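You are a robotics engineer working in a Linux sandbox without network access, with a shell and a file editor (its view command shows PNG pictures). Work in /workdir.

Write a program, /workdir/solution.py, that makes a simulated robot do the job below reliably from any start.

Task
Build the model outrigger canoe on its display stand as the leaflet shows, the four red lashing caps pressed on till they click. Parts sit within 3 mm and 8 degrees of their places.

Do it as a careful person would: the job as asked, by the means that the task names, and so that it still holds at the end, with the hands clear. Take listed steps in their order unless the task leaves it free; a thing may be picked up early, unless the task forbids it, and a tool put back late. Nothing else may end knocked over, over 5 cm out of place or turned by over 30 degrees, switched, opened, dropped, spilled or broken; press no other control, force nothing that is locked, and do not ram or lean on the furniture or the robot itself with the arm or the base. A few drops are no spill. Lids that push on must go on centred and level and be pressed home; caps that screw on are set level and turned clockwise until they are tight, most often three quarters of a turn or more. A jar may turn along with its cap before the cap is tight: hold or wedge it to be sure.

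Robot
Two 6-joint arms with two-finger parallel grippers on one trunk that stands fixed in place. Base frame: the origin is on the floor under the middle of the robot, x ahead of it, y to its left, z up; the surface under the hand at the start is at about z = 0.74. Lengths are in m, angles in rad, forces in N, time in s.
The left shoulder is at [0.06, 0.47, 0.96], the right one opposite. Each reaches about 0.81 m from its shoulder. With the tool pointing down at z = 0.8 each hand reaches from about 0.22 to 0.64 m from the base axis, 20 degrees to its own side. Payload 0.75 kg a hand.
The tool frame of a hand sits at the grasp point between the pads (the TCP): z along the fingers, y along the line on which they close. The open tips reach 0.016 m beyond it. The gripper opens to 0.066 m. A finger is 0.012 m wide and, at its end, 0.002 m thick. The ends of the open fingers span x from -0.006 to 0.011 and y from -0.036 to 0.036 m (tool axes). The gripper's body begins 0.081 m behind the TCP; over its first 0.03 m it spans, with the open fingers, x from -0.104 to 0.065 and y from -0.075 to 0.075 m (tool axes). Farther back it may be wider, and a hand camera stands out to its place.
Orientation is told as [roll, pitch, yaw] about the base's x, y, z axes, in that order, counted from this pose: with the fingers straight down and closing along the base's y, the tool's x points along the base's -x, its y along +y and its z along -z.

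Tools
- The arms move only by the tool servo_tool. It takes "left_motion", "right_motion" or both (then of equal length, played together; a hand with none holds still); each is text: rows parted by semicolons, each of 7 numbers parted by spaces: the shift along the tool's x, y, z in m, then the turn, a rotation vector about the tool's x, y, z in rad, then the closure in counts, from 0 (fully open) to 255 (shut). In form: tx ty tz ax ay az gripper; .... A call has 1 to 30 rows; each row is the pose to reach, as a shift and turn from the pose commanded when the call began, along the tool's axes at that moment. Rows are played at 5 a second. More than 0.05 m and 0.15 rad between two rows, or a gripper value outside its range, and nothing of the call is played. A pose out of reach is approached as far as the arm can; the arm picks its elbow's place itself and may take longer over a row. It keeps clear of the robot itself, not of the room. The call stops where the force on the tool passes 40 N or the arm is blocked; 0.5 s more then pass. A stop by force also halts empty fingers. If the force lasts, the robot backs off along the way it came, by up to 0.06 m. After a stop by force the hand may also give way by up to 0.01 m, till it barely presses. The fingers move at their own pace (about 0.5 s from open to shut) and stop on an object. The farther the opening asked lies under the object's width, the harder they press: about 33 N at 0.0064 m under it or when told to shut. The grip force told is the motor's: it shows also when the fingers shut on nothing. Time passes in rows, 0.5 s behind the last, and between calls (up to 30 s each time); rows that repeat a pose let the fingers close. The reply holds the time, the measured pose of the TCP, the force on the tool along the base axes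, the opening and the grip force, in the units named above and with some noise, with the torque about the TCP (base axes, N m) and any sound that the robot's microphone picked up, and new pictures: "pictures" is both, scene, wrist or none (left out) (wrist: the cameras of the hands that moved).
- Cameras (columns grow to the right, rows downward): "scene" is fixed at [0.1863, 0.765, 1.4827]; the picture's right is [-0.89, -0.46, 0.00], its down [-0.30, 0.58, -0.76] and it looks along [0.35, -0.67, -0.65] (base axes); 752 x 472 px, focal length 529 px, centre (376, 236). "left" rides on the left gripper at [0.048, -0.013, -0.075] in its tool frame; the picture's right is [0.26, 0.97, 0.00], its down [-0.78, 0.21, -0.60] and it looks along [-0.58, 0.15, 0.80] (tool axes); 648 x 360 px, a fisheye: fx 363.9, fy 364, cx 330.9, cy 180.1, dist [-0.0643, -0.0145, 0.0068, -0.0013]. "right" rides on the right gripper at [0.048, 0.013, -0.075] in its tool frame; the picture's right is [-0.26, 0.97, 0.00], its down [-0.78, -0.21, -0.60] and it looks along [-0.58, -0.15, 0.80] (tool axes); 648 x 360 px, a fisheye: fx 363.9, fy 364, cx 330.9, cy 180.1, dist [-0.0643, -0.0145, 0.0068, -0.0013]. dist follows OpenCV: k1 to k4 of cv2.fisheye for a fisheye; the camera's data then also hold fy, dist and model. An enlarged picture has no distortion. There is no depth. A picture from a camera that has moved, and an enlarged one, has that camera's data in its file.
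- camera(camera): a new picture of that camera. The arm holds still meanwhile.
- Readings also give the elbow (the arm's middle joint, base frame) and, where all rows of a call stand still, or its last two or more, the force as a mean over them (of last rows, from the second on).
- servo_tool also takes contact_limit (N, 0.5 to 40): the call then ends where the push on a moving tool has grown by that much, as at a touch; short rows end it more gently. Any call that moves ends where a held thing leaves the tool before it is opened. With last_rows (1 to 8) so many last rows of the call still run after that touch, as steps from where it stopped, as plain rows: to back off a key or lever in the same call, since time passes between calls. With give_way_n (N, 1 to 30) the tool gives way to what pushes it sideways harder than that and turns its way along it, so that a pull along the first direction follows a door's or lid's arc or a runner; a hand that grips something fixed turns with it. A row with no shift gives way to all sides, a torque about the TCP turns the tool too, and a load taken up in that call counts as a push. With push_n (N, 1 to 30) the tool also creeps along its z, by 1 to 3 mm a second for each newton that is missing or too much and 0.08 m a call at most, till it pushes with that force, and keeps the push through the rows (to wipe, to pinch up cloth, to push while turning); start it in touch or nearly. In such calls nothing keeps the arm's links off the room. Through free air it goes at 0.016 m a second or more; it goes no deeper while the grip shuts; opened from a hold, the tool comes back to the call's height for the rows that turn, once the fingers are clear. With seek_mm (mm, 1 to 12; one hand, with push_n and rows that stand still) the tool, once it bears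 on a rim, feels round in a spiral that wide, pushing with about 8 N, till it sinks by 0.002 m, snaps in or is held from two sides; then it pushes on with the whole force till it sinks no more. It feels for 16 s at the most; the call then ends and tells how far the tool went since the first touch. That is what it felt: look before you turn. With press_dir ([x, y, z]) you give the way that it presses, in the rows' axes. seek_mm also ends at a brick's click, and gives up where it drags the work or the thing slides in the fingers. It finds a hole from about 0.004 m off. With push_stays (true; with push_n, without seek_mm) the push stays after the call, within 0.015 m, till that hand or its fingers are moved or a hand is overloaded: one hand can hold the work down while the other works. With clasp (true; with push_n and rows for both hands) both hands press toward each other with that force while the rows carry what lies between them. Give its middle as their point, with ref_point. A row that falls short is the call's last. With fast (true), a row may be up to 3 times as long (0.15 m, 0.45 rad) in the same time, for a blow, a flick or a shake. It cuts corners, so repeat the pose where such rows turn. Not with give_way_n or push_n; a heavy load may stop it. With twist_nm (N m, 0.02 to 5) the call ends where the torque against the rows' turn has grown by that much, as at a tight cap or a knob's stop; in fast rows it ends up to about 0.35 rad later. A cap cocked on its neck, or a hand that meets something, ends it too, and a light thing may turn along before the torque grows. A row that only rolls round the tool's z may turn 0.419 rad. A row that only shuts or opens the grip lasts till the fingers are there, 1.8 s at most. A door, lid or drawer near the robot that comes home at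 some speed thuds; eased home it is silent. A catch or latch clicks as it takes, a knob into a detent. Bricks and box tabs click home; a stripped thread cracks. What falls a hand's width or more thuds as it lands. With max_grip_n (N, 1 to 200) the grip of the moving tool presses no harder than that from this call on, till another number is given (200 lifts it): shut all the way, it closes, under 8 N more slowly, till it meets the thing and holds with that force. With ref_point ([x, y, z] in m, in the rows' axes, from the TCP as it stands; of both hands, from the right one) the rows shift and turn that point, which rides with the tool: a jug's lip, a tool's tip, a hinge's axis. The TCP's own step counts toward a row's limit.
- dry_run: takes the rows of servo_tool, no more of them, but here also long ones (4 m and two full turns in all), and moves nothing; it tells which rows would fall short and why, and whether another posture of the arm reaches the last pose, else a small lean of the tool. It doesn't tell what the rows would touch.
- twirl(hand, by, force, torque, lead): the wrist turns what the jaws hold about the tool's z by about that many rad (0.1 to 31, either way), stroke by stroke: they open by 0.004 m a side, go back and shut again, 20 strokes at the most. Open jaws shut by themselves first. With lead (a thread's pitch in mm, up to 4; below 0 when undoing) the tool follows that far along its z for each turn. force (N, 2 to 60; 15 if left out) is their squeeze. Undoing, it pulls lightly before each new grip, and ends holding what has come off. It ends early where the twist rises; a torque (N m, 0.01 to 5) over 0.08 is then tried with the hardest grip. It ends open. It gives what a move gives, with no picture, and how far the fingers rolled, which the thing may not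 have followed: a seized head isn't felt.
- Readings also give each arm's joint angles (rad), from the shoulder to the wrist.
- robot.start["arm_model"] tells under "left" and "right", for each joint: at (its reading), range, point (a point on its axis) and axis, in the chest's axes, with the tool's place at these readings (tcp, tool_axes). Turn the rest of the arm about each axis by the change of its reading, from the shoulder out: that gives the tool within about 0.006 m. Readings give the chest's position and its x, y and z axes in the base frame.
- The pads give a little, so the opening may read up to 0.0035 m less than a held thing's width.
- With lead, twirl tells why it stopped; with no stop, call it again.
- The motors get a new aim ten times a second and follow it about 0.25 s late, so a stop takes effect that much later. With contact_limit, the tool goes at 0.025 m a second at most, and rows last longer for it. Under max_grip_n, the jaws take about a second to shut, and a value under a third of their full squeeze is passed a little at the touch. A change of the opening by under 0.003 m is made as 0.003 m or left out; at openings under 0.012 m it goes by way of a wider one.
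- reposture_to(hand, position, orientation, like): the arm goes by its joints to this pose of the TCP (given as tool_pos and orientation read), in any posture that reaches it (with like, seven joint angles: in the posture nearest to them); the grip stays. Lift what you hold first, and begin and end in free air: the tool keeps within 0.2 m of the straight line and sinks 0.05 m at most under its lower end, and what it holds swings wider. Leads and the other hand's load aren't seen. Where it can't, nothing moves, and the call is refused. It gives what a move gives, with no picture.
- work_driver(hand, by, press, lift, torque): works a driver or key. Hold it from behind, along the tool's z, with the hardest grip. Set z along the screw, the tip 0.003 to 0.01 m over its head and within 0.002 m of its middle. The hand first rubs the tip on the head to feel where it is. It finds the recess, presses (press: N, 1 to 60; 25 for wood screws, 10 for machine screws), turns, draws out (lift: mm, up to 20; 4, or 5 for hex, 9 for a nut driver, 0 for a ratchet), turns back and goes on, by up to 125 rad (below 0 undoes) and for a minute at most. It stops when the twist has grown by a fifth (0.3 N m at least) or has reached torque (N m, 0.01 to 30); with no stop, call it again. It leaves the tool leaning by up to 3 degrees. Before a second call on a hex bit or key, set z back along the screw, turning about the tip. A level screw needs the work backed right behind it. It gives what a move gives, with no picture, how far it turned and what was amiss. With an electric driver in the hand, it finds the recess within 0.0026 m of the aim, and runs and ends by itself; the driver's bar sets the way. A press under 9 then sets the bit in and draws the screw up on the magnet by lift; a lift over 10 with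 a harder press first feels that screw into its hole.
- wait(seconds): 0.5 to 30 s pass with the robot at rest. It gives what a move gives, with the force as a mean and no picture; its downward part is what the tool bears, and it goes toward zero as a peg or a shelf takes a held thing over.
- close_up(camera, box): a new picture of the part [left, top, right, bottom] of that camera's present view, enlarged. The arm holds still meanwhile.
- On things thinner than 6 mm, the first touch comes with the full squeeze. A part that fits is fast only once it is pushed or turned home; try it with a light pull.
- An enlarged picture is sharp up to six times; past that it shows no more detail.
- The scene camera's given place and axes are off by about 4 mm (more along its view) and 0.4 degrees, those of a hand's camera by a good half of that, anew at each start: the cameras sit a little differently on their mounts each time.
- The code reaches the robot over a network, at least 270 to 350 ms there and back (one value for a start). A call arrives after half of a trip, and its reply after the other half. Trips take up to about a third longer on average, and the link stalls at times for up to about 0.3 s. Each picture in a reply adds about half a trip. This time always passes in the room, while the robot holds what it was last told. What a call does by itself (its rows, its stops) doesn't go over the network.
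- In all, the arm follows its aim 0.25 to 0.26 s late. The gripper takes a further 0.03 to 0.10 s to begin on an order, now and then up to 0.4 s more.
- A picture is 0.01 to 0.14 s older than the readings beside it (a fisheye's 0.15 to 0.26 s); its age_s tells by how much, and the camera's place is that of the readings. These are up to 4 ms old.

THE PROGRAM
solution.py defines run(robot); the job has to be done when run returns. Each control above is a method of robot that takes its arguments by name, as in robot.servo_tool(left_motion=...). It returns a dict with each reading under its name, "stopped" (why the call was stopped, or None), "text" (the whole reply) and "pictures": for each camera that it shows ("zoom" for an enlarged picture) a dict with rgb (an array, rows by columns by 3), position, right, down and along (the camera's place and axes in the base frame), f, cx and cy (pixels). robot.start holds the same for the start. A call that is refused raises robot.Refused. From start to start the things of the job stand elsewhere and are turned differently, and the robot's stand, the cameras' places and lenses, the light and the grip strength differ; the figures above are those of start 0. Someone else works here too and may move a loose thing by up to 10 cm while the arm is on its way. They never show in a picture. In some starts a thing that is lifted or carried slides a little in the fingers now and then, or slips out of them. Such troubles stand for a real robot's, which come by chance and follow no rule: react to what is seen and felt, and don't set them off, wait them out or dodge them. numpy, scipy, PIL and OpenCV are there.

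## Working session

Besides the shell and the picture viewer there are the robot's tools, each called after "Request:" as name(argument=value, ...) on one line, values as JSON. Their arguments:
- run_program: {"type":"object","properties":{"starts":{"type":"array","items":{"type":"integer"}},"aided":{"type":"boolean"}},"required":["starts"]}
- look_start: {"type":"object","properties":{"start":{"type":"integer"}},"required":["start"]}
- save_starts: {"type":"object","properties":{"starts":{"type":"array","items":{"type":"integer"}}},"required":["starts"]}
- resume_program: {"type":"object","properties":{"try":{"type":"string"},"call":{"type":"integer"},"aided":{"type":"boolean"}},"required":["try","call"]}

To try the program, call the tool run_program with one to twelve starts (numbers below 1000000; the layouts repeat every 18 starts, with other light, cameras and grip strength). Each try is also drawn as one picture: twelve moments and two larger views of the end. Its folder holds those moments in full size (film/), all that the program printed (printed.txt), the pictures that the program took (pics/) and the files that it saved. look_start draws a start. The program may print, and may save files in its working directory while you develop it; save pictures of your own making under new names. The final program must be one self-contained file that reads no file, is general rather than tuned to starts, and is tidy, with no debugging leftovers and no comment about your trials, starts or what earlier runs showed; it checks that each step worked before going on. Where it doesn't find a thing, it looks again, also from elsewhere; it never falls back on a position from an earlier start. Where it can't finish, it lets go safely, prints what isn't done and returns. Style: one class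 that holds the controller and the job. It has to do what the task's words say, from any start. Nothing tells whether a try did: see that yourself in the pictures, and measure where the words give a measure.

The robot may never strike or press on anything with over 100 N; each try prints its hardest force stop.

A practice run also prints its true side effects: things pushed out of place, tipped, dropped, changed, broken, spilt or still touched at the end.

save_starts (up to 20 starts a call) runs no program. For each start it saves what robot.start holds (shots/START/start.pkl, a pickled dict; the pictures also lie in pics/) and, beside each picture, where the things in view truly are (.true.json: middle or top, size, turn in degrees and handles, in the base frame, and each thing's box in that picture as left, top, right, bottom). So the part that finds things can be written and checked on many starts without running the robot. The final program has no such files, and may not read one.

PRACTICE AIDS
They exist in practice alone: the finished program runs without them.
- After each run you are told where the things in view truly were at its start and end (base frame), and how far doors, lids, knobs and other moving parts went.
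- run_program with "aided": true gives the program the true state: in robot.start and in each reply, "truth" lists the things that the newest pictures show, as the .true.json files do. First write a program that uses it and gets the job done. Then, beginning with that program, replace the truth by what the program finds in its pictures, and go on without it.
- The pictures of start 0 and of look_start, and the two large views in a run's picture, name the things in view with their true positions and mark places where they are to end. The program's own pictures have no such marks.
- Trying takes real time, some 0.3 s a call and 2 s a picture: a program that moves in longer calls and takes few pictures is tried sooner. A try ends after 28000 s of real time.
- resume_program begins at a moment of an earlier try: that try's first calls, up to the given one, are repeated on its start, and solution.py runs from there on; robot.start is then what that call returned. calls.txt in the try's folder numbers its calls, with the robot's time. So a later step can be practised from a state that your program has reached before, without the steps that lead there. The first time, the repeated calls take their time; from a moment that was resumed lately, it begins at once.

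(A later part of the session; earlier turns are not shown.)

```bash
cd /workdir; cat src/fit.py; cat src/kit.py
```

```text
from seek import *

SUBSETS = [list(joints) for count in range(6) for joints in itertools.combinations((0, 2, 3, 4, 5), count)]
# While the shoulder goes down, the elbow is aimed a little the same way, so that their friction does not add up to a force stop.
ELBOW_ALONG = np.eye(6)[2] * 0.5e-3
# A push of this many newtons or more is given as a short shove, since the robot stops it if it lasts.
FIRM = 26
PUSHES = (6, 9, 12, 15, 18, 21, 24, 28, 32, 37, 42, 48)
# Parts of a larger radius don't fit into a close picture of their joints.
LONG = 0.035


class Fit(Seek):
    # -------------------------------------------------------------- fitting a part

    def rel(self, step):
        d = untwist(inverse(self.goal(step)) @ self.pose(step.thing))
        return np.r_[d[:3] * 1e3, np.degrees(d[3:])].round(1)

    def misses(self, step):
        """How far each of a part's joints is from being home."""
        return apply(inverse(self.goal(step)) @ self.pose(step.thing), step.points) - step.points

    def height(self, step):
        return self.misses(step)[:, 2].max()

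    def above(self, step, height):
        """The tool's pose that has the held part this high over its place."""
        return self.goal(step) @ frame(p=Z * height) @ inverse(step.thing.T)

    def watch(self, step, hand, across=()):
        """Brings the other hand's camera to see the joints from another side; gives the way it then looks."""
        other, T = OTHER[hand], self.above(step, 0)
        skin = step.thing.form.skin[cKDTree(step.points).query(step.thing.form.skin)[0] < 0.014]
        points = np.concatenate([*[apply(shifted(self.goal(step), Z * (step.depth + z)), step.points) for z in (0, 0.003, 0.006, 0.01)],
                                 apply(self.pose(step.thing), thinned(skin, 8 * len(step.points)))])
        busy = np.concatenate([self.arm_cloud(hand, self.solve(hand, shifted(T, Z * z)), 0.03, self.load(hand)) for z in (0, 0.05)])
        own = unit(points.mean(0) - (T @ self.arms[hand].camera.T)[:3, 3])
        self.peer(other, points, (0.2, 0.36), busy=busy, across=[own, *across], without=[step.thing])
        return unit(points.mean(0) - self.pose(self.arms[other].camera)[:3, 3])

    def inspect(self, step, hand):
        """Fits a part and those that hold it to both hands' pictures; gives the scores, a row for each picture."""
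        things = [step.thing, *{id(host): host.thing for host in step.hosts}.values()]
        fingers = self.fingers(self.arms[hand]) if self.arms[hand].load else []
        points = np.concatenate([apply(self.pose(step.thing), step.points), apply(shifted(self.goal(step), Z * step.depth), step.points)])
        scores = np.array([self.look(self.arms[side].camera, things + fingers, points, 0.035)[:len(things)] for side in (hand, OTHER[hand])])
        self.note("  insp", *scores.round(2), "rel", self.rel(step))
        return scores

    def make_sure(self, step, hand, thorough=False):
        """Inspects a part, after a search in pictures of the whole of it if that is asked for or the inspection leaves a doubt."""
        if not thorough:
            scores = self.inspect(step, hand)
            if not (scores[:, 0] < FAIR).any():
                return scores
        whole = self.regain(step.thing, [self.arms[side].camera for side in (hand, OTHER[hand])])
        if thorough or whole.any():
            scores = self.inspect(step, hand)
        scores[:, 0] = np.where(whole > GOOD, whole, scores[:, 0])
        return scores

    def stir(self, step, shift, turn):
        """Allows for the stand and the parts that hold this one having been nudged."""
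        self.loosen(self.the("stand"), [0.7 * shift, 0.7 * shift, 0], [0, 0, 0.7 * turn])
        for host in step.hosts:
            self.loosen(host.thing, np.array([0.7, 0.7, 0.3]) * shift, np.array([0.3, 0.3, 0.7]) * turn)

    def hover_turn(self, step, hand):
        """Chooses which way round a symmetric part goes in."""
        thing, points, width = step.thing, self.cloud(), self.arms[hand].grasp.width
        turns = KINDS[thing.kind].turns
        tools = self.goal(step) @ turns @ inverse(thing.T)
        costs = self.awkwardness(hand, tools, width, step.depth + 0.02) + [min(9, self.tightness(hand, T, width, points)) for T in tools]
        if costs.min() >= 9 and self.clearance(hand, self.solve(hand, tools[costs.argmin()]), points, width + 4 * MM) < 0 or np.isinf(costs.min()):
            self.set_aside(hand)
            raise Setback("the %s can't go in as it is held" % thing.kind)
        self.rename(thing, inverse(turns[costs.argmin()]))

    def present(self, step, hand):
        """Brings the held part over its place, with both cameras on it."""
        rays = []
        for _ in range(4):
            self.hover_turn(step, hand)
            self.carry(hand, shifted(self.goal(step), Z * (step.depth + 0.02)))
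            rays.append(0.6 * self.watch(step, hand, rays))
            self.loosen_grip(hand)
            self.stir(step, 0.4, 0.002)
            scores = self.make_sure(step, hand, step.thing.form.radius > LONG)
            if (scores[:, 1:] < POOR).all():
                self.stir(step, 5, 0.03)
                scores = self.make_sure(step, hand)
            if (scores[:, 1:] < POOR).all():
                self.lose(self.the("stand"), "the stand is not where it was")
            if scores[1, 0] > FAIR and not (scores < POOR).any() and angle(self.tool(hand), self.above(step, 0)) < 0.15:
                return
        if not (scores[:, 0] > FAIR).any():
            self.set_aside(hand)
            raise Setback("the %s can't be made out in the hand" % step.kind)

    def to_go(self, hand, T, point):
        """The twist (at a point of the tool, base axes) that takes the tool to T, and its change per joint."""
        W = self.tool(hand)
        miss = np.r_[apply(T, point) - apply(W, point), untwist(T @ inverse(W))[3:]]
        return miss, adjoint(shifted(W, -apply(W, point))) @ jacobian(hand, self.joints(hand))

    def trim(self, hand, T, point, tilt, spin):
        """Turns as few joints as will do, till a dip by the shoulder alone would take a point of the tool to where it is at T."""
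        weights = 1 / np.array([0.5 * MM, 0.5 * MM, 1, tilt, tilt, spin])
        for _ in range(7):
            miss, J = self.to_go(hand, T, point)
            dip = J[:, 1] / J[2, 1]
            miss, J = (miss - dip * miss[2]) * weights, (J - np.outer(dip, J[2])) * weights[:, None]
            ways = np.zeros((len(SUBSETS), 6))
            for way, joints in zip(ways[1:], SUBSETS[1:]):
                way[joints] = np.linalg.lstsq(J[:, joints], miss, rcond=None)[0]
            costs = ((miss - ways @ J.T) ** 2).sum(1) + 0.35 * (ways != 0) @ ((J * JITTER) ** 2).sum(0) + ((ways / 0.06) ** 2).sum(1)
            if norm(miss) < 1.1 or costs.argmin() == 0:
                break
            self.inch(hand, ways[costs.argmin()])
            if self.to_go(hand, T, point)[0][2] > -1.7 * MM:
                self.slide(hand, shifted(T, Z * 0.0055), 0.05)
        self.note("  trimmed", _, miss.round(1), round(self.to_go(hand, T, point)[0][2] * -1e3, 1))

    def dip(self, hand, T, point):
        arm, q, (miss, J) = self.arms[hand], self.joints(hand), self.to_go(hand, T, point)
        way = np.eye(6)[1] * miss[2] / J[2, 1]
        self.send(hand, [tool_at(hand, q + way - self.lag(arm, q, np.sign(way) + ELBOW_ALONG))])

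    def wiggle(self, step, hand, height, radius):
        T, centre = self.above(step, height), apply(self.pose(step.thing), step.points.mean(0))
        sway = 8 * radius * (len(step.points) > 1)
        path = [frame(rotation(Z * sway * math.sin(2.3 * a)), centre + radius * np.array([math.cos(a), math.sin(a), 0])) @ shifted(T, -centre)
                for a in np.arange(9) * np.pi / 4]
        self.play(hand, [self.solve(hand, W) for W in (*path, T)], 0.05, learn=False)

    def sunk_to(self, step, hand):
        """How high the held part is over its place; beyond the cradles it can tip the boat instead of going in, which only pictures show."""
        memory = self.remember()
        if step.hosts[0].kind == "hull" and abs(step.T[0, 3]) > 0.1:
            hull = step.hosts[0]
            cradle = self.pose(hull.thing) @ frame(p=hull.points[int(step.T[0, 3] > 0)])
            self.loosen(hull.thing, 0.3, [0.004, 0.025, 0.004], cradle)
            self.loosen(step.thing, 0.3, [0.003, 0.008, 0.003], self.pads(hand))
            self.inspect(step, hand)
        height = self.height(step)
        self.restore(memory)
        return height

    def lower(self, step, hand, radii):
        """Lowers the held part into its joints, circling with these radii where it sticks on their rims; tells whether it got home."""
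        aim = min(step.depth, self.height(step)) - 3.5 * MM
        self.dip(hand, self.above(step, aim), apply(step.thing.T, step.points.mean(0)))
        while True:
            height = self.sunk_to(step, hand)
            self.note("  down", round(aim * 1e3, 1), self.rel(step), round(height * 1e3, 1))
            if height < 1.1 * MM:
                return True
            if height - aim > 2.8 * MM:
                for radius in radii if height > step.depth - 3 * MM else (1, 1.8, 2.6):
                    self.wiggle(step, hand, height - 3 * MM, radius * MM)
                    aim = self.sunk_to(step, hand)
                    self.note("  wiggle", radius, self.rel(step), round(aim * 1e3, 1))
                    if aim < max(height - 1.7 * MM, 1.1 * MM):
                        break
                else:
                    return height < 2 * MM
                if aim < 1.1 * MM:
                    return True
            if aim < -2.4 * MM:
                return height < 2 * MM
            aim = max(aim - 4 * MM, -2.5 * MM)
            self.slide(hand, self.above(step, aim), 0.03, learn=False)

    def insert(self, step, hand):
        """Fits the held part, lifting it and aiming anew as long as it doesn't go in."""
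        grasp, heard = self.arms[hand].grasp, self.clicks
        lever = norm(grasp.point - step.points.mean(0))
        spin = 0.5 * MM / max(norm(step.points[0] - step.points[-1]) / 2, 0.02)
        for attempt in range(4):
            if np.isinf(self.awkwardness(hand, self.above(step, 0)[None], grasp.width, step.depth)[0]) and attempt:
                break
            for height in (0.009, 0.0045):
                self.slide(hand, self.above(step, step.depth + height), 0.05)
            if (self.make_sure(step, hand)[:, 0] < POOR).sum() > (attempt == 0):
                break
            self.trim(hand, self.above(step, step.depth - 0.5 * MM), apply(step.thing.T, step.points.mean(0)), 0.015, spin)
            home = self.lower(step, hand, () if lever > 0.035 and attempt < 2 else (1, 1.8, 2.6)[:attempt + 1])
            self.loosen_grip(hand)
            self.stir(step, 0.4, 0.002)
            self.make_sure(step, hand)
            if 1.6 * MM < self.height(step) < step.depth - 3 * MM:
                home = self.lower(step, hand, ())
            elif self.height(step) > 1.6 * MM:
                home = False
            step.clicked = self.clicks > heard
            if home or step.clicked or self.sunk_to(step, hand) < 1.6 * MM:
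                return
            self.slide(hand, shifted(self.tool(hand), Z * (step.depth + 0.014 - self.height(step))), 0.04, learn=False)
            self.loosen_grip(hand)
            self.stir(step, 0.6, 0.003)
            self.make_sure(step, hand, step.thing.form.radius > LONG)
        self.slide(hand, shifted(self.tool(hand), Z * 0.02))
        raise Setback("the %s did not go in" % step.kind)

    def in_place(self, step):
        """Tells whether a part sits home; one that is down in its joints can't truly be beside them."""
        goal, W, misses = self.goal(step), self.pose(step.thing), self.misses(step)
        turns = KINDS[step.kind].turns
        turned = min(angle(goal @ turn, W) for turn in turns) if len(turns) <= 2 else math.acos(min(1, goal[:3, 2] @ W[:3, 2]))
        return step.clicked or misses[:, 2].max() < 2.4 * MM and norm(misses, axis=1).max() < 4 * MM and turned < 0.125

    def shows(self, step, hand):
        """Tells whether both hands' pictures show a part that has been left on the stand."""
        joint = frame(p=apply(self.pose(step.thing), step.points.mean(0)))
        self.loosen(step.thing, [0.7, 0.7, 1.5], 0.035 if len(step.points) == 1 else 0.015, joint)
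        self.stir(step, 0.4, 0.002)
        return (self.make_sure(step, hand, step.thing.form.radius > LONG and len(step.points) == 1)[:, 0] > FAIR).any()

    def reconsider(self, step):
        """Takes a close look with both hands at a part that has been left in its place, from other sides if need be."""
        points, seen = np.array([self.middle(step.thing), *apply(self.pose(step.thing), step.points)]), []
        for _ in range(3):
            rays = []
            for hand in sorted(HANDS, key=lambda hand: norm(SHOULDER[hand] - points[0])):
                self.peer(hand, points, np.add((0.18, 0.34), step.thing.form.radius / 2), across=rays, unlike=seen, without=[step.thing])
                rays.append(unit(points[0] - self.pose(self.arms[hand].camera)[:3, 3]))
            if self.shows(step, hand):
                return
            seen = [0.6 * ray for ray in rays]
        self.lose(step.thing, "the %s has left its place" % step.kind, fallen=True)

    def face(self, thing, views):
        """Finds which way the tiki looks, from up to so many sides."""
        yaws, scores, rays = np.radians(np.arange(0, 360, 3)), 0, []
        drawn = ~thing.form.edges[:, 3].any(1)
        marks = Record(**{**vars(thing.form), "edges": thing.form.edges[drawn], "sharp": thing.form.sharp[drawn]})
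        for i in range(views):
            middle = self.middle(thing)
            hand = HANDS[int(middle[1] < 0) ^ (i % 2 and abs(middle[1]) < 0.2)]
            self.retire(OTHER[hand])
            if not self.peer(hand, middle + np.outer([-0.01, 0.015], Z), (0.13, 0.26), across=[0.8 * Z], unlike=rays, without=[thing]):
                continue
            camera = self.arms[hand].camera
            rays.append(unit((middle - self.pose(camera)[:3, 3]) * [1, 1, 0]))
            view = self.photograph(camera, apply(self.pose(thing), thing.form.corners))
            self.match(view, [thing])
            T, covers = inverse(self.pose(camera)) @ self.pose(thing), [cover[1:] for cover in self.covers(view) if cover[0] is not thing]
            lines = [outline(view, marks, T @ placed(yaw=yaw), covers, 400) for yaw in yaws]
            gain = view.f * MM / T[2, 3]
            scores = scores + np.array([(closeness(view, line.pixels, line.normals, 1.5 + 0.4 * gain) - 0.35).sum() * 4 / gain for line in lines])
            self.note("  face", hand, rays[-1], round(scores.max()), scores.argmax() * 3, round(np.roll(scores, -scores.argmax())[8:-8].max()))
            if scores.max() > 20 + max(0, np.roll(scores, -scores.argmax())[8:-8].max()):
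                self.rename(thing, placed(yaw=yaws[scores.argmax()]))
                self.loosen(thing, 0.2, [0.003, 0.003, 0.04])
                self.match(view, [thing])
                return True
        return False

    def pressing_poses(self, caps):
        """A pose for each hand on its cap, such that the two keep clear of each other."""
        tops = {hand: apply(self.pose(cap), Z * 0.016) for hand, cap in caps.items()}
        points, pairs = self.cloud(), []
        for cost, T in itertools.islice(self.poke_poses("left", tops["left"], points), 25):
            busy = np.concatenate([self.arm_cloud("left", self.solve("left", shifted(T, Z * z)), 0.03) for z in (-0.01, 0.03)])
            for more, W in itertools.islice(self.poke_poses("right", tops["right"], points), 25):
                if self.clearance("right", self.solve("right", W), busy, 0.02) > 0.025:
                    pairs.append((cost + more, {"left": T, "right": W}))
                    break
            if len(pairs) > 5:
                break
        if not pairs:
            raise Setback("no room to press the caps")
        return min(pairs, key=lambda pair: pair[0])[1]

    def lean_on(self, hand, q, force):
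        """Pushes straight down near the posture q, by aiming each joint beyond it as its share of the force demands."""
        arm, shoulder = self.arms[hand], np.eye(6)[1]
        q = np.where(shoulder, np.maximum(self.joints(hand), q), q)
        push = -force * self.frames(hand, q)[-1][2, :3]
        aim = q + jacobian(hand, q + arm.offset).T @ np.r_[push, np.cross(TIP, push)] / STIFFNESS - self.lag(arm, q, shoulder + ELBOW_ALONG)
        self.send(hand, [between(self.aim(hand), tool_at(hand, aim), share) for share in ((0.5, 1, 1) if force < FIRM else (1, 1, 1))])

    def press(self, steps, clicks):
        """Presses the two caps on the hull or on the float till so many clicks have been heard in all.

        While one hand presses, the other bears on its cap just enough to keep the boat from tipping.
        """
        steps = dict(zip(HANDS, sorted(steps, key=lambda step: -self.middle(step.thing)[1])))
        poses = self.pressing_poses({hand: step.thing for hand, step in steps.items()})
        self.make_room("left", [poses["left"], shifted(poses["left"], Z * 0.03)])
        for hand, step in steps.items():
            arm, T = self.arms[hand], inverse(self.pose(step.thing)) @ poses[hand]
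            self.travel(hand, shifted(poses[hand], Z * 0.025), 0)
            for height in (0.01, 0.005):
                self.stir(step, 0.5, 0.002)
                self.look(arm.camera, [step.thing, step.hosts[0].thing, *self.fingers(arm)], self.middle(step.thing), 0.04)
                poses[hand] = self.pose(step.thing) @ T
                self.slide(hand, shifted(poses[hand], Z * height), 0.05)
        for hand in HANDS:
            self.trim(hand, poses[hand], TIP, 0.04, 0.1)
        for hand in HANDS:
            self.dip(hand, poses[hand], TIP)
        touch, heights = {hand: self.joints(hand) for hand in HANDS}, {hand: [self.tool(hand)[2, 3]] for hand in HANDS}

        def bear(hand, force):
            heard = self.clicks
            with contextlib.suppress(Setback):
                self.lean_on(hand, touch[hand], force)
            for side in HANDS:
                heights[side] = [*heights[side][-2:], self.tool(side)[2, 3]]
            for _ in range(heard, self.clicks):
                steps[min(HANDS, key=lambda side: (steps[side].clicked, heights[side][-1] - heights[side][0]))].clicked = True
            miss = self.to_go(hand, poses[hand], TIP)[0][:3]
            self.note("  press", hand, force, (miss * -1e3).round(1), self.reading[hand + "_contact_force"])
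            if norm([*miss[:2], max(miss[2], 0)]) > 7 * MM:
                raise Setback("the %s hand slid off its cap" % hand)

        try:
            for again, hand in itertools.product((False, True), HANDS):
                for i, force in enumerate(PUSHES):
                    if self.clicks >= clicks or steps[hand].clicked and not again:
                        break
                    if i % 3 == 0 or force > FIRM:
                        bear(OTHER[hand], 3 + 0.3 * min(force, 36))
                    bear(hand, force)
                    if force > FIRM or steps[hand].clicked and not again:
                        bear(hand, 7)
        finally:
            for force, hand in itertools.product((3, -3), HANDS):
                self.lean_on(hand, touch[hand], force)
            for hand in HANDS:
                self.slide(hand, shifted(poses[hand], Z * 0.03))
        if self.clicks < clicks:
            raise Setback("a cap has not clicked")
from body import *

# ------------------------------------------------------------------ the kit


def site(point, closing, up, width, most=120, turns=1, spins=False):
    """The grasps at a point of a part: the pads close along closing, and the tool leans from -up about that line.

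    A part that is held by a round shaft spins easily in the fingers.
    """
    grasps = []
    for lean, flip, turn in itertools.product(np.radians(np.arange(-most, most + 1, 12)), (1, -1), range(turns)):
        spin = rotation(up * np.pi * turn / turns)
        y, z = spin @ unit(np.array(closing)) * flip, spin @ rotation(unit(np.array(closing)) * lean) @ -up
        R = np.c_[np.cross(y, z), y, z]
        grasps.append(Record(T=frame(R, np.array(point) * MM - R @ PAD), point=np.array(point) * MM, width=width * MM, spins=spins))
    return grasps


def edgewise(point, closing, width):
    """The grasps on the edges of a flat part, which are the only ones while it lies on a face."""
    return [grasp for side in (-1, 1) for grasp in site(point, closing, side * Y, width, 60)]


def rest(form, weight_at, down):
    """The pose on a table, with its weight over the origin, of a shape that lies on the face its weight bears on along down."""
    faces = ConvexHull(form.corners).equations
    heights = -faces[:, :3] @ weight_at - faces[:, 3]
    face = np.argmax(faces[:, :3] @ down / heights)
    R = swing(faces[face, :3], -Z)
    return frame(R, Z * heights[face] - R @ weight_at)


def kind(form, turns, weight_at, downs, *sites):
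    """A kind of part: its shape, the turns about z that leave it alike, its centre of mass, how it can lie and its grasps."""
    grasps = [grasp for grasps in sites for grasp in grasps
              if min(gripper_gap(hand, apply(inverse(grasp.T), form.skin), grasp.width + 6 * MM) for hand in HANDS) > 0]
    turns, weight_at = np.array([placed(yaw=2 * np.pi * i / turns) for i in range(turns)]), np.array(weight_at) * MM
    return Record(form=form, turns=turns, weight_at=weight_at, grasps=grasps, rests=[rest(form, weight_at, down) for down in downs],
                  gaps={}, tools=np.array([turns @ grasp.T for grasp in grasps]), widths=np.array([[grasp.width] for grasp in grasps]))


def sail_sites(top, heights):
    widths = np.interp([*heights, 37], [15, top], [10.8, 5.6])
    return [site((0, 0, z), Y, Z, width, turns=4 if z == 37 else 1, spins=True) for z, width in zip([*heights, 37], widths)]


KINDS = {
    "stand": kind(stand_shape(), 1, (0, 0, 7), [-Z], *[site((s * x, y, 24), Y, Z, width, 48) for s in (-1, 1) for x, y, width in ((50, -61, 37), (60, 55, 56.4))]),
    "float": kind(float_shape(), 2, (0, 0, 11), [-Z, Y], *[site((x, 0, 9), Y, Z, 20.6, 72) for x in (0, 24)]),
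    "hull": kind(hull_shape(), 2, (0, 0, 20), [-Z, Y], *[site((x, 0, 25), Y, Z, 45.5, 60) for x in (0, 23)]),
    "seat": kind(seat_shape(), 2, (0, 0, 12), [-Z, X, Z], *[site((0, y, 14), X, Z, 14, 180) for y in (0, 20.5)], site((0, 0, 16.5), Y, Z, 51.8, 180)),
    "boom": kind(boom_shape(), 2, (0, 0, 4.5), [-Z, X, unit(Z + X * 0.9)], *[site((0, y, 6), X, Z, 14.2, 180) for y in (0, 28, 52)]),
    "cap": kind(cap_shape(), 24, (0, 0, 8), [-Z, Z, X], site((0, 0, 10), Y, Z, 15.6, 180)),
    "platform": kind(platform_shape(), 2, (0, 0, 4), [-Z, unit(Z + Y * 0.4)], *[site((x, 0, 6), Y, Z, 46, 72) for x in (0, 20, 60)]),
    "tiki": kind(tiki_shape(), 1, (0, 0, 24), [-Z, X, Y, -X, -Y], site((0, 0, 35), Y, Z, 21.6, 96, 8), site((0, 0, 9), Y, Z, 20.2, 120, 2)),
    "drum": kind(drum_shape(), 24, (0, 0, 16), [-Z, Z, X], site((0, 0, 19), Y, Z, 24.4, 180)),
    "prow": kind(prow_shape(), 1, (-20, 0, 9), [Y, -Y, -Z], *[site((x, 0, z), Y, Z, 11.6) for x, z in ((-6, 8), (-28, 12), (-52, 22))],
                 edgewise((-24, 0, 10.5), (0.27, 0, 0.96), 13.5), edgewise((-42, 0, 16), (0.45, 0, 0.89), 11.5)),
    "stern": kind(stern_shape(), 1, (15, 0, 26), [Y, -Y], *[site((x, 0, z), Y, Z, 11.6) for x, z in ((8, 14), (20, 36), (26, 62))],
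                  edgewise((21, 0, 38), (0.96, 0, -0.27), 17)),
    "paddle": kind(paddle_shape(), 2, (0, 0, 70), [Y], site((0, 0, 88), Y, Z, 4.2), site((0, 0, 50), Y, Z, 6.4, turns=4, spins=True)),
    "large_sail": kind(large_sail_shape(), 1, (25, 0, 125), [Y, -Y], *sail_sites(230, (75, 125, 195))),
    "small_sail": kind(small_sail_shape(), 1, (17, 0, 100), [Y, -Y], *sail_sites(170, (72, 102, 137))),
    "paddle_rack": kind(paddle_rack_shape(), 2, (0, 0, 2), [-Z]),
    "post_rack": kind(post_rack_shape(), 2, (0, 0, 2), [-Z]),
    "sail_rack": kind(sail_rack_shape(), 2, (0, 0, 2), [-Z]),
    "rail": kind(rail_shape(), 2, (0, 0, 2), [-Z]),
}


# The flat tops that a part may lie on: half their length, half their width and their height.
TOPS = {"stand": np.array([150, 87.5, 12]) * MM, "rail": np.array([4.7, 61.2, 4.4]) * MM,
        **{name: KINDS[name].form.corners.max(0) for name in KINDS if name.endswith("rack")}}
# The parts that come in racks: the rack, how far from its middle the slots are, how high the part's origin is and how it leans.
SLOTS = {"large_sail": ("sail_rack", 66, 4, 0.05), "small_sail": ("sail_rack", 66, 4, 0.05), "paddle": ("paddle_rack", 40.3, 4, 0),
         "stern": ("post_rack", 75, 19.3, 0.035), "prow": ("post_rack", 75, 19.3, -0.06)}
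# The order in which things are looked for: large ones first, so that they can't be taken for small ones.
KIT = ("stand", "hull", "float", "post_rack", "sail_rack", "paddle_rack", "large_sail", "small_sail", "stern", "paddle", "paddle", "platform",
       "boom", "boom", "rail", "prow", "drum", "tiki", "seat", "seat", "seat", "cap", "cap", "cap", "cap")
LARGE = KIT.index("stern")


def leaflet():
    """The steps in the leaflet's order.

    Each has a part's place on the stand (mm), how deep the part goes in, and its joints: the step that holds it there
    and the point of the part that first engages.
    """
    steps = []

    def step(name, place, depth, *joints):
        steps.append(Record(kind=name, T=placed(*place), depth=depth * MM, thing=None, done=False, clicked=False,
                            hosts=[host for host, _ in joints], points=np.array([point for _, point in joints]) * MM))
        return steps[-1]

    keel, foot, hull_y, float_y = 21.3, (0, 0, 0), 54.75, -61.25
    deck, middle = keel + 39.6, (hull_y + float_y) / 2
    stand = step("stand", (0, 0, 0), 0)
    outrigger = step("float", (0, float_y, keel), 12, (stand, (-50, 0, 0)), (stand, (50, 0, 0)))
    hull = step("hull", (0, hull_y, keel), 12, (stand, (-60, 0, 0)), (stand, (60, 0, 0)))
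    for x in (46, 0, -46):
        step("seat", (x, hull_y, deck - 13.2), 13.2, (hull, foot))
    booms = [step("boom", (x, middle, deck), 19.4, (hull, (0, 58, 0)), (outrigger, (0, -58, 0))) for x in (85, -85)]
    for host, x in itertools.product((hull, outrigger), (85, -85)):
        step("cap", (x, host.T[1, 3] / MM, deck + 10.7), 8.7, (host, foot))
    platform = step("platform", (0, middle, deck + 9.8), 9.2, (booms[0], (85, 0, 0)), (booms[1], (-85, 0, 0)))
    step("tiki", (-36, middle, deck + 18.8), 10, (platform, foot))
    step("drum", (36, middle, deck + 18.8), 10, (platform, foot))
    step("prow", (-178, hull_y, deck), 15.2, (hull, (0, 0, -15.2)))
    step("stern", (178, hull_y, deck), 15.2, (hull, (0, 0, -15.2)))
    for x in (128.3, -128.3):
        step("paddle", (x, -5.3, 14), 16.3, (stand, foot))
    step("large_sail", (-128, hull_y, deck - 14), 14, (hull, foot))
    step("small_sail", (128, hull_y, deck - 14), 14, (hull, foot))
    return steps
```

```bash
cd /workdir; cat src/core.py
```

```text
from kit import *

# The shares of an outline that a picture has to bear out.
POOR, FAIR, GOOD = 0.38, 0.5, 0.62
WALL = 0.76
# Near its force limit the robot may drop both arms' aims between two calls.
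OVERLOAD = 34
WORK_AREA = np.array([[0.21, -0.66], [0.76, 0.66]])
# The series of the tangent, which makes the fisheye's formula fit a pinhole camera.
PINHOLE = (1 / 3, 2 / 15, 17 / 315, 62 / 2835)
CELLS = np.array([(x, y, TABLE + 0.008) for x in np.arange(0.27, 0.73, 0.025) for y in np.arange(-0.575, 0.58, 0.025)])


class Setback(Exception):
    """A step did not go as planned."""


class Core:
    def __init__(self, robot):
        self.robot, self.reading = robot, robot.start
        self.covariance, self.things, self.arms, self.nodes = np.zeros((0, 0)), [], {}, []
        self.random, self.steps, self.clicks = np.random.default_rng(0), leaflet(), 0
        for hand in HANDS:
            arm = self.arms[hand] = Record(
                hand=hand, base=self.node(None, frame(p=SHOULDER[hand]), spread([5, 5, 2], 0.006)),
                offset=np.zeros(6), offset_at=self.reserve(np.diag([0.02, 0.012, 0.015, 0.05, 0.04, 0.03]) ** 2),
                wobble=np.zeros(6), wobble_at=self.reserve(np.diag(WOBBLE) ** 2),
                aim=None, closure=0, lag=LAG.copy(), seen_from=self.joints(hand), load=None, grasp=None, held_at=0)
            mount = inverse(self.read_tool(hand)) @ camera_frame(robot.start["pictures"][hand])
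            arm.camera = self.camera(hand, arm, mount, spread([1.8, 1.8, 2.8], 0.004))
        self.scene = self.camera("scene", None, camera_frame(robot.start["pictures"]["scene"]), spread([4, 4, 6], 0.007))
        for name in KIT:
            self.add(name)
        self.searched, self.area = np.zeros(len(CELLS)), WORK_AREA.copy()

    def call(self, control, **arguments):
        """Works one of the robot's controls, and counts the clicks that are heard meanwhile."""
        try:
            reply = getattr(self.robot, control)(**arguments)
        except self.robot.Refused as refusal:
            raise Setback("%s was refused: %s" % (control, refusal))
        self.clicks += str(reply.get("heard")).count("snap")
        return reply

    # -------------------------------------------------------------- where things are
    # One Kalman filter holds the errors of the arms and cameras and the pose of every thing.

    def reserve(self, covariance):
        first = len(self.covariance)
        self.covariance = np.pad(self.covariance, (0, 6))
        self.covariance[first:, first:] = covariance
        return slice(first, first + 6)

    def node(self, parent, T, covariance, **fields):
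        self.nodes.append(Record(parent=parent, T=T, at=self.reserve(covariance), **fields))
        return self.nodes[-1]

    def camera(self, name, parent, T, covariance):
        picture = self.robot.start["pictures"][name]
        return self.node(parent, T, covariance, name=name, colours=[], table=None, size=np.array(np.shape(picture["rgb"])[1::-1]),
                         focal=np.array([picture["f"], picture.get("fy") or picture["f"]]), centre=np.array([picture["cx"], picture["cy"]]),
                         dist=picture["dist"] if picture.get("model") == "fisheye" else PINHOLE)

    def add(self, name):
        self.things.append(self.node(None, np.eye(4), np.zeros((6, 6)), kind=name, form=KINDS[name].form,
                                     found=False, fallen=False, blocked=False, lingers=False, glimpse=None, seen_at=None, step=None))
        return self.things[-1]

    def the(self, name):
        return next(thing for thing in self.things if thing.kind == name)

    def read_tool(self, hand):
        R = Rotation.from_euler("xyz", self.reading[hand + "_orientation"]).as_matrix() @ DOWN
        return frame(R, self.reading[hand + "_tool_pos"])

    def joints(self, hand):
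        return joints_for(hand, self.read_tool(hand))

    def frames(self, hand, q):
        """Where the joints and the tool truly are when the joints read q."""
        arm = self.arms[hand]
        return arm.base.T @ frame(p=-SHOULDER[hand]) @ links(hand, q + arm.offset + arm.wobble)

    def solve(self, hand, T):
        """What the joints read when the tool truly is at T."""
        arm = self.arms[hand]
        return joints_for(hand, shifted(inverse(arm.base.T) @ T, SHOULDER[hand])) - arm.offset - arm.wobble

    def tool(self, hand):
        return self.frames(hand, self.joints(hand))[-1]

    def opening(self, hand):
        return self.reading[hand + "_grip_width"]

    def pose(self, node):
        """The pose in the base frame of an arm's tool, a camera or a thing."""
        if node is None:
            return np.eye(4)
        return self.tool(node.hand) if hasattr(node, "hand") else self.pose(node.parent) @ node.T

    def middle(self, thing):
        return apply(self.pose(thing), thing.form.centre)

    def sensitivity(self, node):
        """The node's twist, in its own frame, per change of the filter's state."""
        J = np.zeros((6, len(self.covariance)))
        if hasattr(node, "hand"):
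            J[:, node.offset_at] = J[:, node.wobble_at] = jacobian(node.hand, self.joints(node.hand) + node.offset)
            J[:, node.base.at] = adjoint(inverse(self.pose(node)) @ node.base.T)
        elif node is not None:
            J = adjoint(inverse(node.T)) @ self.sensitivity(node.parent)
            if node.at:
                J[:, node.at] += np.eye(6)
        return J

    def nudge(self, change):
        for arm in self.arms.values():
            arm.offset, arm.wobble = arm.offset + change[arm.offset_at], arm.wobble + change[arm.wobble_at]
        for node in self.nodes:
            node.T = node.T @ twist(change[node.at])

    def remember(self):
        keys = "T", "parent", "found", "offset", "wobble"
        return [(node, {key: vars(node)[key] for key in keys if key in vars(node)}) for node in (*self.nodes, *self.arms.values())], self.covariance.copy()

    def restore(self, memory):
        for node, values in memory[0]:
            vars(node).update(values)
        self.covariance = memory[1].copy()

    def loosen(self, thing, shift, turn, about=None):
        """Adds doubt about a thing's pose: in mm and rad along the base axes, or the axes of the frame about."""
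        A = adjoint(inverse(self.pose(thing)) @ (frame(p=self.middle(thing)) if about is None else about))
        self.covariance[thing.at, thing.at] += A @ spread(shift, turn) @ A.T

    def put(self, thing, parent, T):
        """Sets a thing's pose on its parent, forgetting what was known of it."""
        thing.parent, thing.T, thing.found = parent, T, True
        self.covariance[thing.at] = self.covariance[:, thing.at] = 0

    def attach(self, thing, parent):
        """Lets a thing ride on another parent from now on."""
        T = inverse(self.pose(parent)) @ self.pose(thing)
        F = np.eye(len(self.covariance))
        F[thing.at] = self.sensitivity(thing) - adjoint(inverse(T)) @ self.sensitivity(parent)
        thing.parent, thing.T, self.covariance = parent, T, F @ self.covariance @ F.T

    def assume(self, thing, W, shift, turn, host=None, about=None):
        """Takes it that a thing is at W, within these mm and rad along the base axes, or the axes of the frame about."""
        T, about = self.pose(thing), frame(p=self.middle(thing)) if about is None else about
        back = inverse(about)
        J = adjoint(back @ T) @ self.sensitivity(thing) - adjoint(back @ self.pose(host)) @ self.sensitivity(host)
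        miss, K = untwist(back @ W @ inverse(T) @ about), self.covariance @ J.T
        weights = np.linalg.inv(J @ K + spread(shift, turn))
        self.nudge(K @ weights @ miss)
        self.covariance = self.covariance - K @ weights @ K.T

    def age(self, arm):
        """The part of the joints' errors that depends on the posture changes as the arm moves."""
        q = self.joints(arm.hand)
        keep, arm.seen_from = math.exp(-0.01 - norm(q - arm.seen_from) / 1.5), q
        arm.wobble = arm.wobble * keep
        self.covariance[arm.wobble_at] *= keep
        self.covariance[:, arm.wobble_at] *= keep
        self.covariance[arm.wobble_at, arm.wobble_at] += np.diag(WOBBLE) ** 2 * (1 - keep**2)

    # -------------------------------------------------------------- seeing

    def photograph(self, camera, points, margin=0.008):
        """An enlarged picture around these points."""
        for arm in self.arms.values():
            self.age(arm)
        local = apply(inverse(self.pose(camera)), np.atleast_2d(points))
        off = np.minimum(np.arccos(unit(local)[:, 2]), 1.1)
        pixels = unit(local[:, :2]) * (off * np.polyval([*camera.dist[::-1], 1], off**2))[:, None] * camera.focal + camera.centre
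        middle = np.clip((pixels.min(0) + pixels.max(0)) / 2, 12, camera.size - 12)
        half = np.clip(np.abs(pixels - middle).max() + margin * camera.focal.max() / norm(local, axis=1).min(), 36, 250)
        middle[0] = np.clip(middle[0], half, camera.size[0] - half)
        halves = np.minimum(half, np.minimum(middle, camera.size - middle))
        reply = self.call("close_up", camera=camera.name, box=[int(round(x)) for x in (*(middle - halves), *(middle + halves))])
        view = make_view(reply["pictures"]["zoom"])
        view.camera, view.table = camera, camera.table
        return view

    def fingers(self, arm):
        """The two fingers, as things that ride on the arm."""
        return [Record(kind=None, form=form, parent=arm, T=frame(p=Y * side * self.opening(arm.hand) / 2), at=None) for side, form in FINGERS.items()]

    def bodies(self, eye):
        """All that can stand in the way of a camera: the thing, its shape, its pose and a margin."""
        found = [(thing, thing.form, self.pose(thing), 0.0) for thing in self.things if thing.found and getattr(thing.parent, "found", True)]
        for hand, arm in self.arms.items():
            frames = self.frames(hand, self.joints(hand))
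            found += [("finger", finger.form, frames[-1] @ finger.T, 0.8 * MM) for finger in self.fingers(arm)]
            if eye is not arm.camera:
                found += [("arm", BODY[hand], frames[-1], 0.0), *[("arm", form, frames[i], 0.0) for i, form in LIMBS.items()]]
        return found

    def covers(self, view):
        """The bodies in the view, with their poses in the camera's frame."""
        back = inverse(self.pose(view.camera))
        corner = math.atan(norm(np.maximum(np.abs(view.centre), np.abs(view.size - view.centre))) / view.f)
        found = [(thing, form, back @ T, grow) for thing, form, T, grow in self.bodies(view.camera)]
        return [item for item, p in zip(found, [apply(T, form.centre) for _, form, T, _ in found])
                if norm(p) < item[1].radius or math.acos(p[2] / norm(p)) < corner + math.asin(item[1].radius / norm(p))]

    def expose(self, view, ignored=()):
        """Readies a view for a search: its free pixels are those that no known body but the ignored ones fills."""
        view.back = inverse(self.pose(view.camera))
        view.free = open_pixels(view, [(form, T, grow) for thing, form, T, grow in self.covers(view) if not any(thing is t for t in ignored)])
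        return view

    def outlines(self, view, things, count=300):
        back, covers = inverse(self.pose(view.camera)), self.covers(view)
        lines = []
        for thing in things:
            T = back @ self.pose(thing)
            way = unit(apply(T, thing.form.centre))
            near = [(form, W, grow) for _, form, W, grow in covers if not (form is thing.form and np.allclose(W, T))
                    and norm(np.cross(apply(W, form.centre), way)) < form.radius + 1.5 * thing.form.radius]
            lines.append(outline(view, thing.form, T, near, count))
            lines[-1].T = T
        return lines

    def seen_sensitivity(self, view, things, lines):
        camera = self.sensitivity(view.camera)
        return np.vstack([adjoint(line.T) @ self.sensitivity(thing) - camera for thing, line in zip(things, lines)])

    def align(self, view, things):
        """Lays the things' outlines on the view's edges and updates the filter.

        Gives the share of each thing's outline that is matched, or NaN for one that is out of sight.
        """
        total, size = np.zeros(len(self.covariance)), 6 * len(things)
        blocks = [slice(i, i + 6) for i in range(0, size, 6)]
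        for share in (1, 0.08):
            lines = self.outlines(view, things, 150)
            if sum(len(line.points) for line in lines) < 15:
                return np.full(len(things), np.nan)
            J = self.seen_sensitivity(view, things, lines)
            S = J @ self.covariance @ J.T
            motion = np.concatenate([pixel_motion(view, line.points) @ np.eye(size)[block] for line, block in zip(lines, blocks)])
            change = hunt(view, *[np.concatenate([vars(line)[key] for line in lines]) for key in ("pixels", "normals")], motion, S * share)
            if not change.any():
                break
            step = self.covariance @ J.T @ np.linalg.solve(S + 1e-12 * np.eye(size), change)
            self.nudge(step)
            total += step
        for reach, width in ((9, 4), (5, 2.2), (4, 1.4)):
            lines = self.outlines(view, things)
            J = self.seen_sensitivity(view, things, lines)
            S, change, found = J @ self.covariance @ J.T, np.zeros(size), []
            for thing, line, block in zip(things, lines, blocks):
                A = adjoint(line.T @ frame(p=thing.form.centre))
                doubt = 0.12 if thing.kind else 0.3
                depth = np.r_[apply(line.T, thing.form.centre), 0, 0, 0] * doubt * MM / thing.form.radius
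                S[block, block] += A @ spread(doubt, doubt * MM / thing.form.levers) @ A.T + np.outer(depth, depth)
                if len(line.points) > 9:
                    rows = np.einsum("ni,nij->nj", line.normals, pixel_motion(view, line.points))
                    found.append((block, rows, emphasis(line.normals), crossings(view, line.pixels, line.normals, reach), 0.25 * MM * view.f / line.points[:, 2]))
            for _ in range(3):
                information, pull, scores = np.zeros((size, size)), np.zeros(size), np.full(len(things), np.nan)
                for block, rows, shares, (offsets, strengths), blur in found:
                    offset, trust = nearest_crossing(offsets, strengths, rows @ change[block], np.hypot(width, 0.7 * blur)[:, None])
                    weighted = rows.T * trust / (4 + 4 * blur**2)
                    information[block, block], pull[block] = weighted @ rows, weighted @ offset
                    scores[block.start // 6] = trust @ shares
                gain = np.linalg.inv(np.eye(size) + information @ S)
                weights = gain @ (pull + information @ J @ total)
                change = S @ weights - J @ total
            step = self.covariance @ J.T @ weights - total
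            self.nudge(step)
            total += step
        K = self.covariance @ J.T
        self.covariance = self.covariance - K @ gain @ information @ K.T
        self.covariance = (self.covariance + self.covariance.T) / 2
        return scores

    def match(self, view, things):
        """Aligns the things, leaving out those that the view does not bear out; if that is all, the arm may be farther off than thought."""
        memory, scores, kept, arm = self.remember(), np.full(len(things), np.nan), np.arange(len(things)), view.camera.parent
        while len(kept):
            scores[kept] = self.align(view, [things[i] for i in kept])
            if not (scores[kept] < POOR).any():
                break
            self.restore(memory)
            kept = kept[scores[kept] >= POOR]
        if arm and (scores < FAIR).any() and not (scores > FAIR).any():
            first = self.remember()
            self.restore(memory)
            self.covariance[arm.wobble_at, arm.wobble_at] += np.diag(3 * WOBBLE) ** 2
            again = self.align(view, things)
            if (again > GOOD).any() and not (again < POOR).any():
                return again
            self.restore(first)
        return scores

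    # -------------------------------------------------------------- keeping clear

    def rides_on(self, thing, carrier):
        return thing is carrier or getattr(thing, "parent", None) is not None and self.rides_on(thing.parent, carrier)

    def cloud(self, without=()):
        """Points on all the things that are neither held nor among or upon those in without."""
        return np.concatenate([np.zeros((0, 3))] + [
            apply(self.pose(thing), thing.form.skin) for thing in self.things
            if thing.found and not any(self.rides_on(thing, carrier) for carrier in (*without, *self.arms.values()))])

    def arm_cloud(self, hand, q, opening, load=None):
        """Points on an arm and on its load (a shape and its pose in the hand)."""
        frames = self.frames(hand, q)
        return np.concatenate([apply(frames[-1], gripper_points(hand, opening)), apply(frames[2], LIMBS[2].skin[::12]),
                               *([apply(frames[-1] @ load[1], load[0].skin)] if load else [])])

    def load(self, hand):
        held = self.arms[hand].load
        return held and (held.form, held.T)

    def slots(self, name):
        """The poses that a part may have in its rack."""
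        rack, apart, height, lean = SLOTS[name]
        return [self.pose(self.the(rack)) @ placed(x, 0, height) @ turn @ frame(rotation(Y * lean))
                for x in (-apart, apart) for turn in KINDS[rack].turns[:2 // len(KINDS[name].turns)] if self.the(rack).found]

    def unknown(self):
        """Where missing things may stand: where they last were, in their racks, or anywhere as long as the rack is missing too."""
        clouds = []
        for thing in self.things:
            if not thing.found and thing.lingers:
                clouds.append(apply(self.pose(thing), thing.form.skin))
            if not thing.found and not thing.fallen and not thing.step and thing.kind in SLOTS:
                clouds += [apply(W, thing.form.skin) for W in self.slots(thing.kind)] or [CELLS + Z * thing.form.corners[:, 2].max()] * (not self.steps[0].done)
        return clouds

    def obstacles(self, hand):
        other = OTHER[hand]
        return np.concatenate([self.cloud(), *self.unknown(), self.arm_cloud(other, self.joints(other), self.opening(other), self.load(other))])

    def clearance(self, hand, q, points, opening, load=None, furniture=True):
        """The gap between the arm with its load and the points or the furniture."""
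        frames = self.frames(hand, q)
        tool = frames[-1]
        local = (points - tool[:3, 3]) @ tool[:3, :3]
        gap = gripper_gap(hand, local, opening)
        if furniture:
            gap = min(gap, tip_height(tool, opening) + 6 * MM - TABLE, headroom(tool, BODY[hand].corners) - 4 * MM)
        elbow, way = frames[2][:3, 3], frames[2][:3, 2]
        high = points[points[:, 2] > min(frames[4][2, 3], elbow[2]) - 0.08] - elbow
        if len(high):
            gap = min(gap, norm(high - np.clip(high @ way, 0, FOREARM)[:, None] * way, axis=1).min() - 0.038)
        if load:
            form, T = load
            local = apply(inverse(T), local)
            local = local[((local > form.corners.min(0) - 0.03) & (local < form.corners.max(0) + 0.03)).all(1)]
            if len(local):
                gap = min(gap, (form.hull[:, :3] @ local.T + form.hull[:, 3:]).max(0).min())
            if furniture:
                gap = min(gap, headroom(tool @ T, form.corners), WALL - apply(tool @ T, form.corners)[:, 0].max())
        return gap

    def route(self, hand, goal, opening, brushing):
        """Joint waypoints from where the arm is to the goal, clear of everything or at worst brushing past."""
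        start, points, load = self.joints(hand), self.obstacles(hand), self.load(hand)
        ends = [(q, self.clearance(hand, q, points, opening, load)) for q in (start, goal)]
        sweep, known = load[0].radius if load else 0, {}

        def length(a, b):
            return norm((a - b) * [0.6, 0.6, 0.45, 0.25 + sweep, 0.25 + sweep, 0.12 + sweep])

        def free(a, b, margin):
            key = a.tobytes(), b.tobytes(), margin
            if key not in known:
                path = [a, *legs(a, b)]
                samples = np.concatenate([np.linspace(p, q, int(length(p, q) / 0.015) + 2) for p, q in zip(path, path[1:])])
                known[key] = all(
                    self.clearance(hand, q, points, opening, load) > min(margin, *[gap - 1.5 * MM + 0.1 * length(q, end) for end, gap in ends])
                    for q in self.random.permutation(samples))
            return known[key]

        def exits(q):
            T = self.frames(hand, q)[-1]
            inward = unit((SHOULDER[hand] - T[:3, 3]) * [1, 1, 0])
            ways = [Z * 0.04, -T[:3, 2] * 0.06, Z * 0.1, -T[:3, 2] * 0.13, Z * 0.1 + inward * 0.04, Z * 0.2 + inward * 0.1]
            return [q] + [p for p in (self.solve(hand, shifted(T, way)) for way in ways) if leeway(p) > min(0, leeway(q)) - 0.03]

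        scatter = self.random.normal(size=(40, 6)) * [0.3, 0.35, 0.3, 0.2, 0.3, 0.3] * np.linspace(0.4, 1.4, 40)[:, None]
        middles = [[]] + [[q] for q in (start + goal) / 2 + scatter - [0, 0.3, 0, 0, 0, 0] if leeway(q) > 0]
        paths = [[start, a, *middle, b, goal] for a, b, middle in itertools.product(exits(start), exits(goal), middles)]
        paths.sort(key=lambda path: sum(map(length, path, path[1:])) + 0.1 * len(path))
        for margin in (20 * MM, 8 * MM, 3 * MM, -2 * MM)[:3 + brushing]:
            for path in paths:
                if all(free(a, b, margin) for a, b in zip([path[0], path[-2], *path[1:-2]], [path[1], path[-1], *path[2:-1]])):
                    return [b for a, b in zip(path, path[1:]) if b is not a]
        self.note("ROUTE", start, goal, [gap for _, gap in ends], len(exits(start)), len(exits(goal)))
        raise Setback("no free way for the %s hand" % hand)

    # -------------------------------------------------------------- moving

    def lag(self, arm, q, way):
        """How far the joints stay off their aims after turning this way; a joint that is to rest gets the middle."""
        lag = arm.lag * self.lag_scale(q)
        return lag.mean(0) + (lag[1] - lag[0]) / 2 * np.clip(way / 1.2e-3, -1, 1)

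    @staticmethod
    def lag_scale(q):
        scale = np.ones((2, 6))
        scale[0, 1] = max(0.3, (UPPER_ARM[0] * math.cos(q[1]) + UPPER_ARM[2] * math.sin(q[1]) + FOREARM * math.sin(q[1] + q[2])) / 0.5)
        return scale

    def aim(self, hand):
        """The pose that the arm has last been told; at the start and after a stop it is told anew to stay where it is."""
        arm, q = self.arms[hand], self.joints(hand)
        if arm.aim is None:
            arm.aim, aim = self.read_tool(hand), tool_at(hand, q - self.lag(arm, q, 0 * q))
            with contextlib.suppress(Setback):
                self.reading = self.call("reposture_to", hand=hand, position=aim[:3, 3].tolist(), like=self.reading[hand + "_joint angles"],
                                         orientation=Rotation.from_matrix(aim[:3, :3] @ DOWN).as_euler("xyz").tolist())
                arm.aim = self.read_tool(hand) if self.reading["stopped"] else aim
        return arm.aim

    def send(self, hand, aims, **options):
        """Plays these aims for the tool, one a row; a stop is a setback."""
        arm, rows = self.arms[hand], []
        for aim in aims:
            last = rows[-1] if rows else self.aim(hand)
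            count = int(max(norm(aim[:3, 3] - last[:3, 3]) / 0.048, angle(aim, last) / 0.145)) + 1
            rows += [between(last, aim, i / count) for i in range(1, count + 1)]
        for first in range(0, len(rows), 30):
            back, part = inverse(arm.aim), rows[first:first + 30]
            text = "; ".join(" ".join("%.6f" % x for x in untwist(back @ row)) + " %d" % arm.closure for row in part)
            self.reading = self.call("servo_tool", **{hand + "_motion": text}, **options)
            arm.aim = part[-1]
            if self.reading["stopped"] or any("out of reach" in key for key in self.reading):
                arm.aim = self.arms[OTHER[hand]].aim = None
                raise Setback("the %s hand was stopped: %s" % (hand, self.reading["stopped"] or "out of reach"))
        if norm(self.reading[hand + "_contact_force"]) > OVERLOAD:
            arm.aim = self.arms[OTHER[hand]].aim = None

    def play(self, hand, path, speed=0.2, learn=True, **options):
        """Runs the arm through joint waypoints, aiming ahead of each joint by its lag."""
        arm, start, aims = self.arms[hand], self.joints(hand), []
        path = [q for a, b in zip([start, *path], path) for q in legs(a, b)]
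        for a, b in zip([start, *path], path):
            way, stretched = b - a, min(a[2], b[2]) < STRETCHED
            count = int(norm(way * [0.6, 0.5, 0.4, 0.2, 0.2, 0.2]) / (0.2 * speed)) + 1
            way[1:3] += stretched * 0.9e-3 * np.sign(way[1] + way[2])
            aims += [q - self.lag(arm, q, way) for q in np.linspace(a, b, count + 1)[0 if stretched or count > 1 and not aims else 1:]]
        aims = np.clip(aims, JOINT_RANGE[0] - 0.06, JOINT_RANGE[1] + 0.025)
        self.send(hand, [tool_at(hand, q) for q in aims], **options)
        if learn and norm((self.tool(hand) - self.frames(hand, path[-1])[-1])[:3, 3]) > 0.014:
            self.note("ASTRAY", hand, (self.tool(hand) - self.frames(hand, path[-1])[-1])[:3, 3])
            arm.aim = None
        elif learn and len(path) == 1:
            way = path[-1] - start
            self.learn(arm, aims[-1], way * ((np.abs(way) > 5e-3) & (np.abs(way) < 0.15)), 0.15)

    def learn(self, arm, aim, way, gain):
        """Updates the lag of the joints that have just turned toward their aims."""
        q = self.joints(arm.hand)
        behind = (q - aim) / self.lag_scale(q)
        for joint in np.nonzero(way)[0]:
            at = int(way[joint] > 0), joint
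            arm.lag[at] += gain * np.clip(behind[at] - arm.lag[at], -0.009, 0.009)
        arm.lag = np.clip(arm.lag, LAG - np.ptp(LAG, axis=0) / 2 - 0.004, LAG + np.ptp(LAG, axis=0) / 2 + 0.004)

    def inch(self, hand, way, gain=0.3):
        """Turns some joints a little, and leaves all aims where friction holds the joints best."""
        arm, q = self.arms[hand], self.joints(hand)
        aim = q + way - self.lag(arm, q, np.sign(way))
        self.send(hand, [tool_at(hand, p) for p in (aim, aim, q + way - self.lag(arm, q, 0 * way))])
        self.learn(arm, aim, way, gain)

    def slide(self, hand, T, speed=0.06, **options):
        """Moves the tool to T on a straight line."""
        start = self.tool(hand)
        count = int(max(norm(T[:3, 3] - start[:3, 3]) / 0.035, angle(T, start) / 0.2)) + 1
        self.play(hand, [self.solve(hand, between(start, T, i / count)) for i in range(1, count + 1)], speed, **options)

    def grip(self, hand, opening, **options):
        arm = self.arms[hand]
        arm.closure = int(np.interp(opening, *CLOSURES))
        self.send(hand, [self.aim(hand)] * 2, **options)
```

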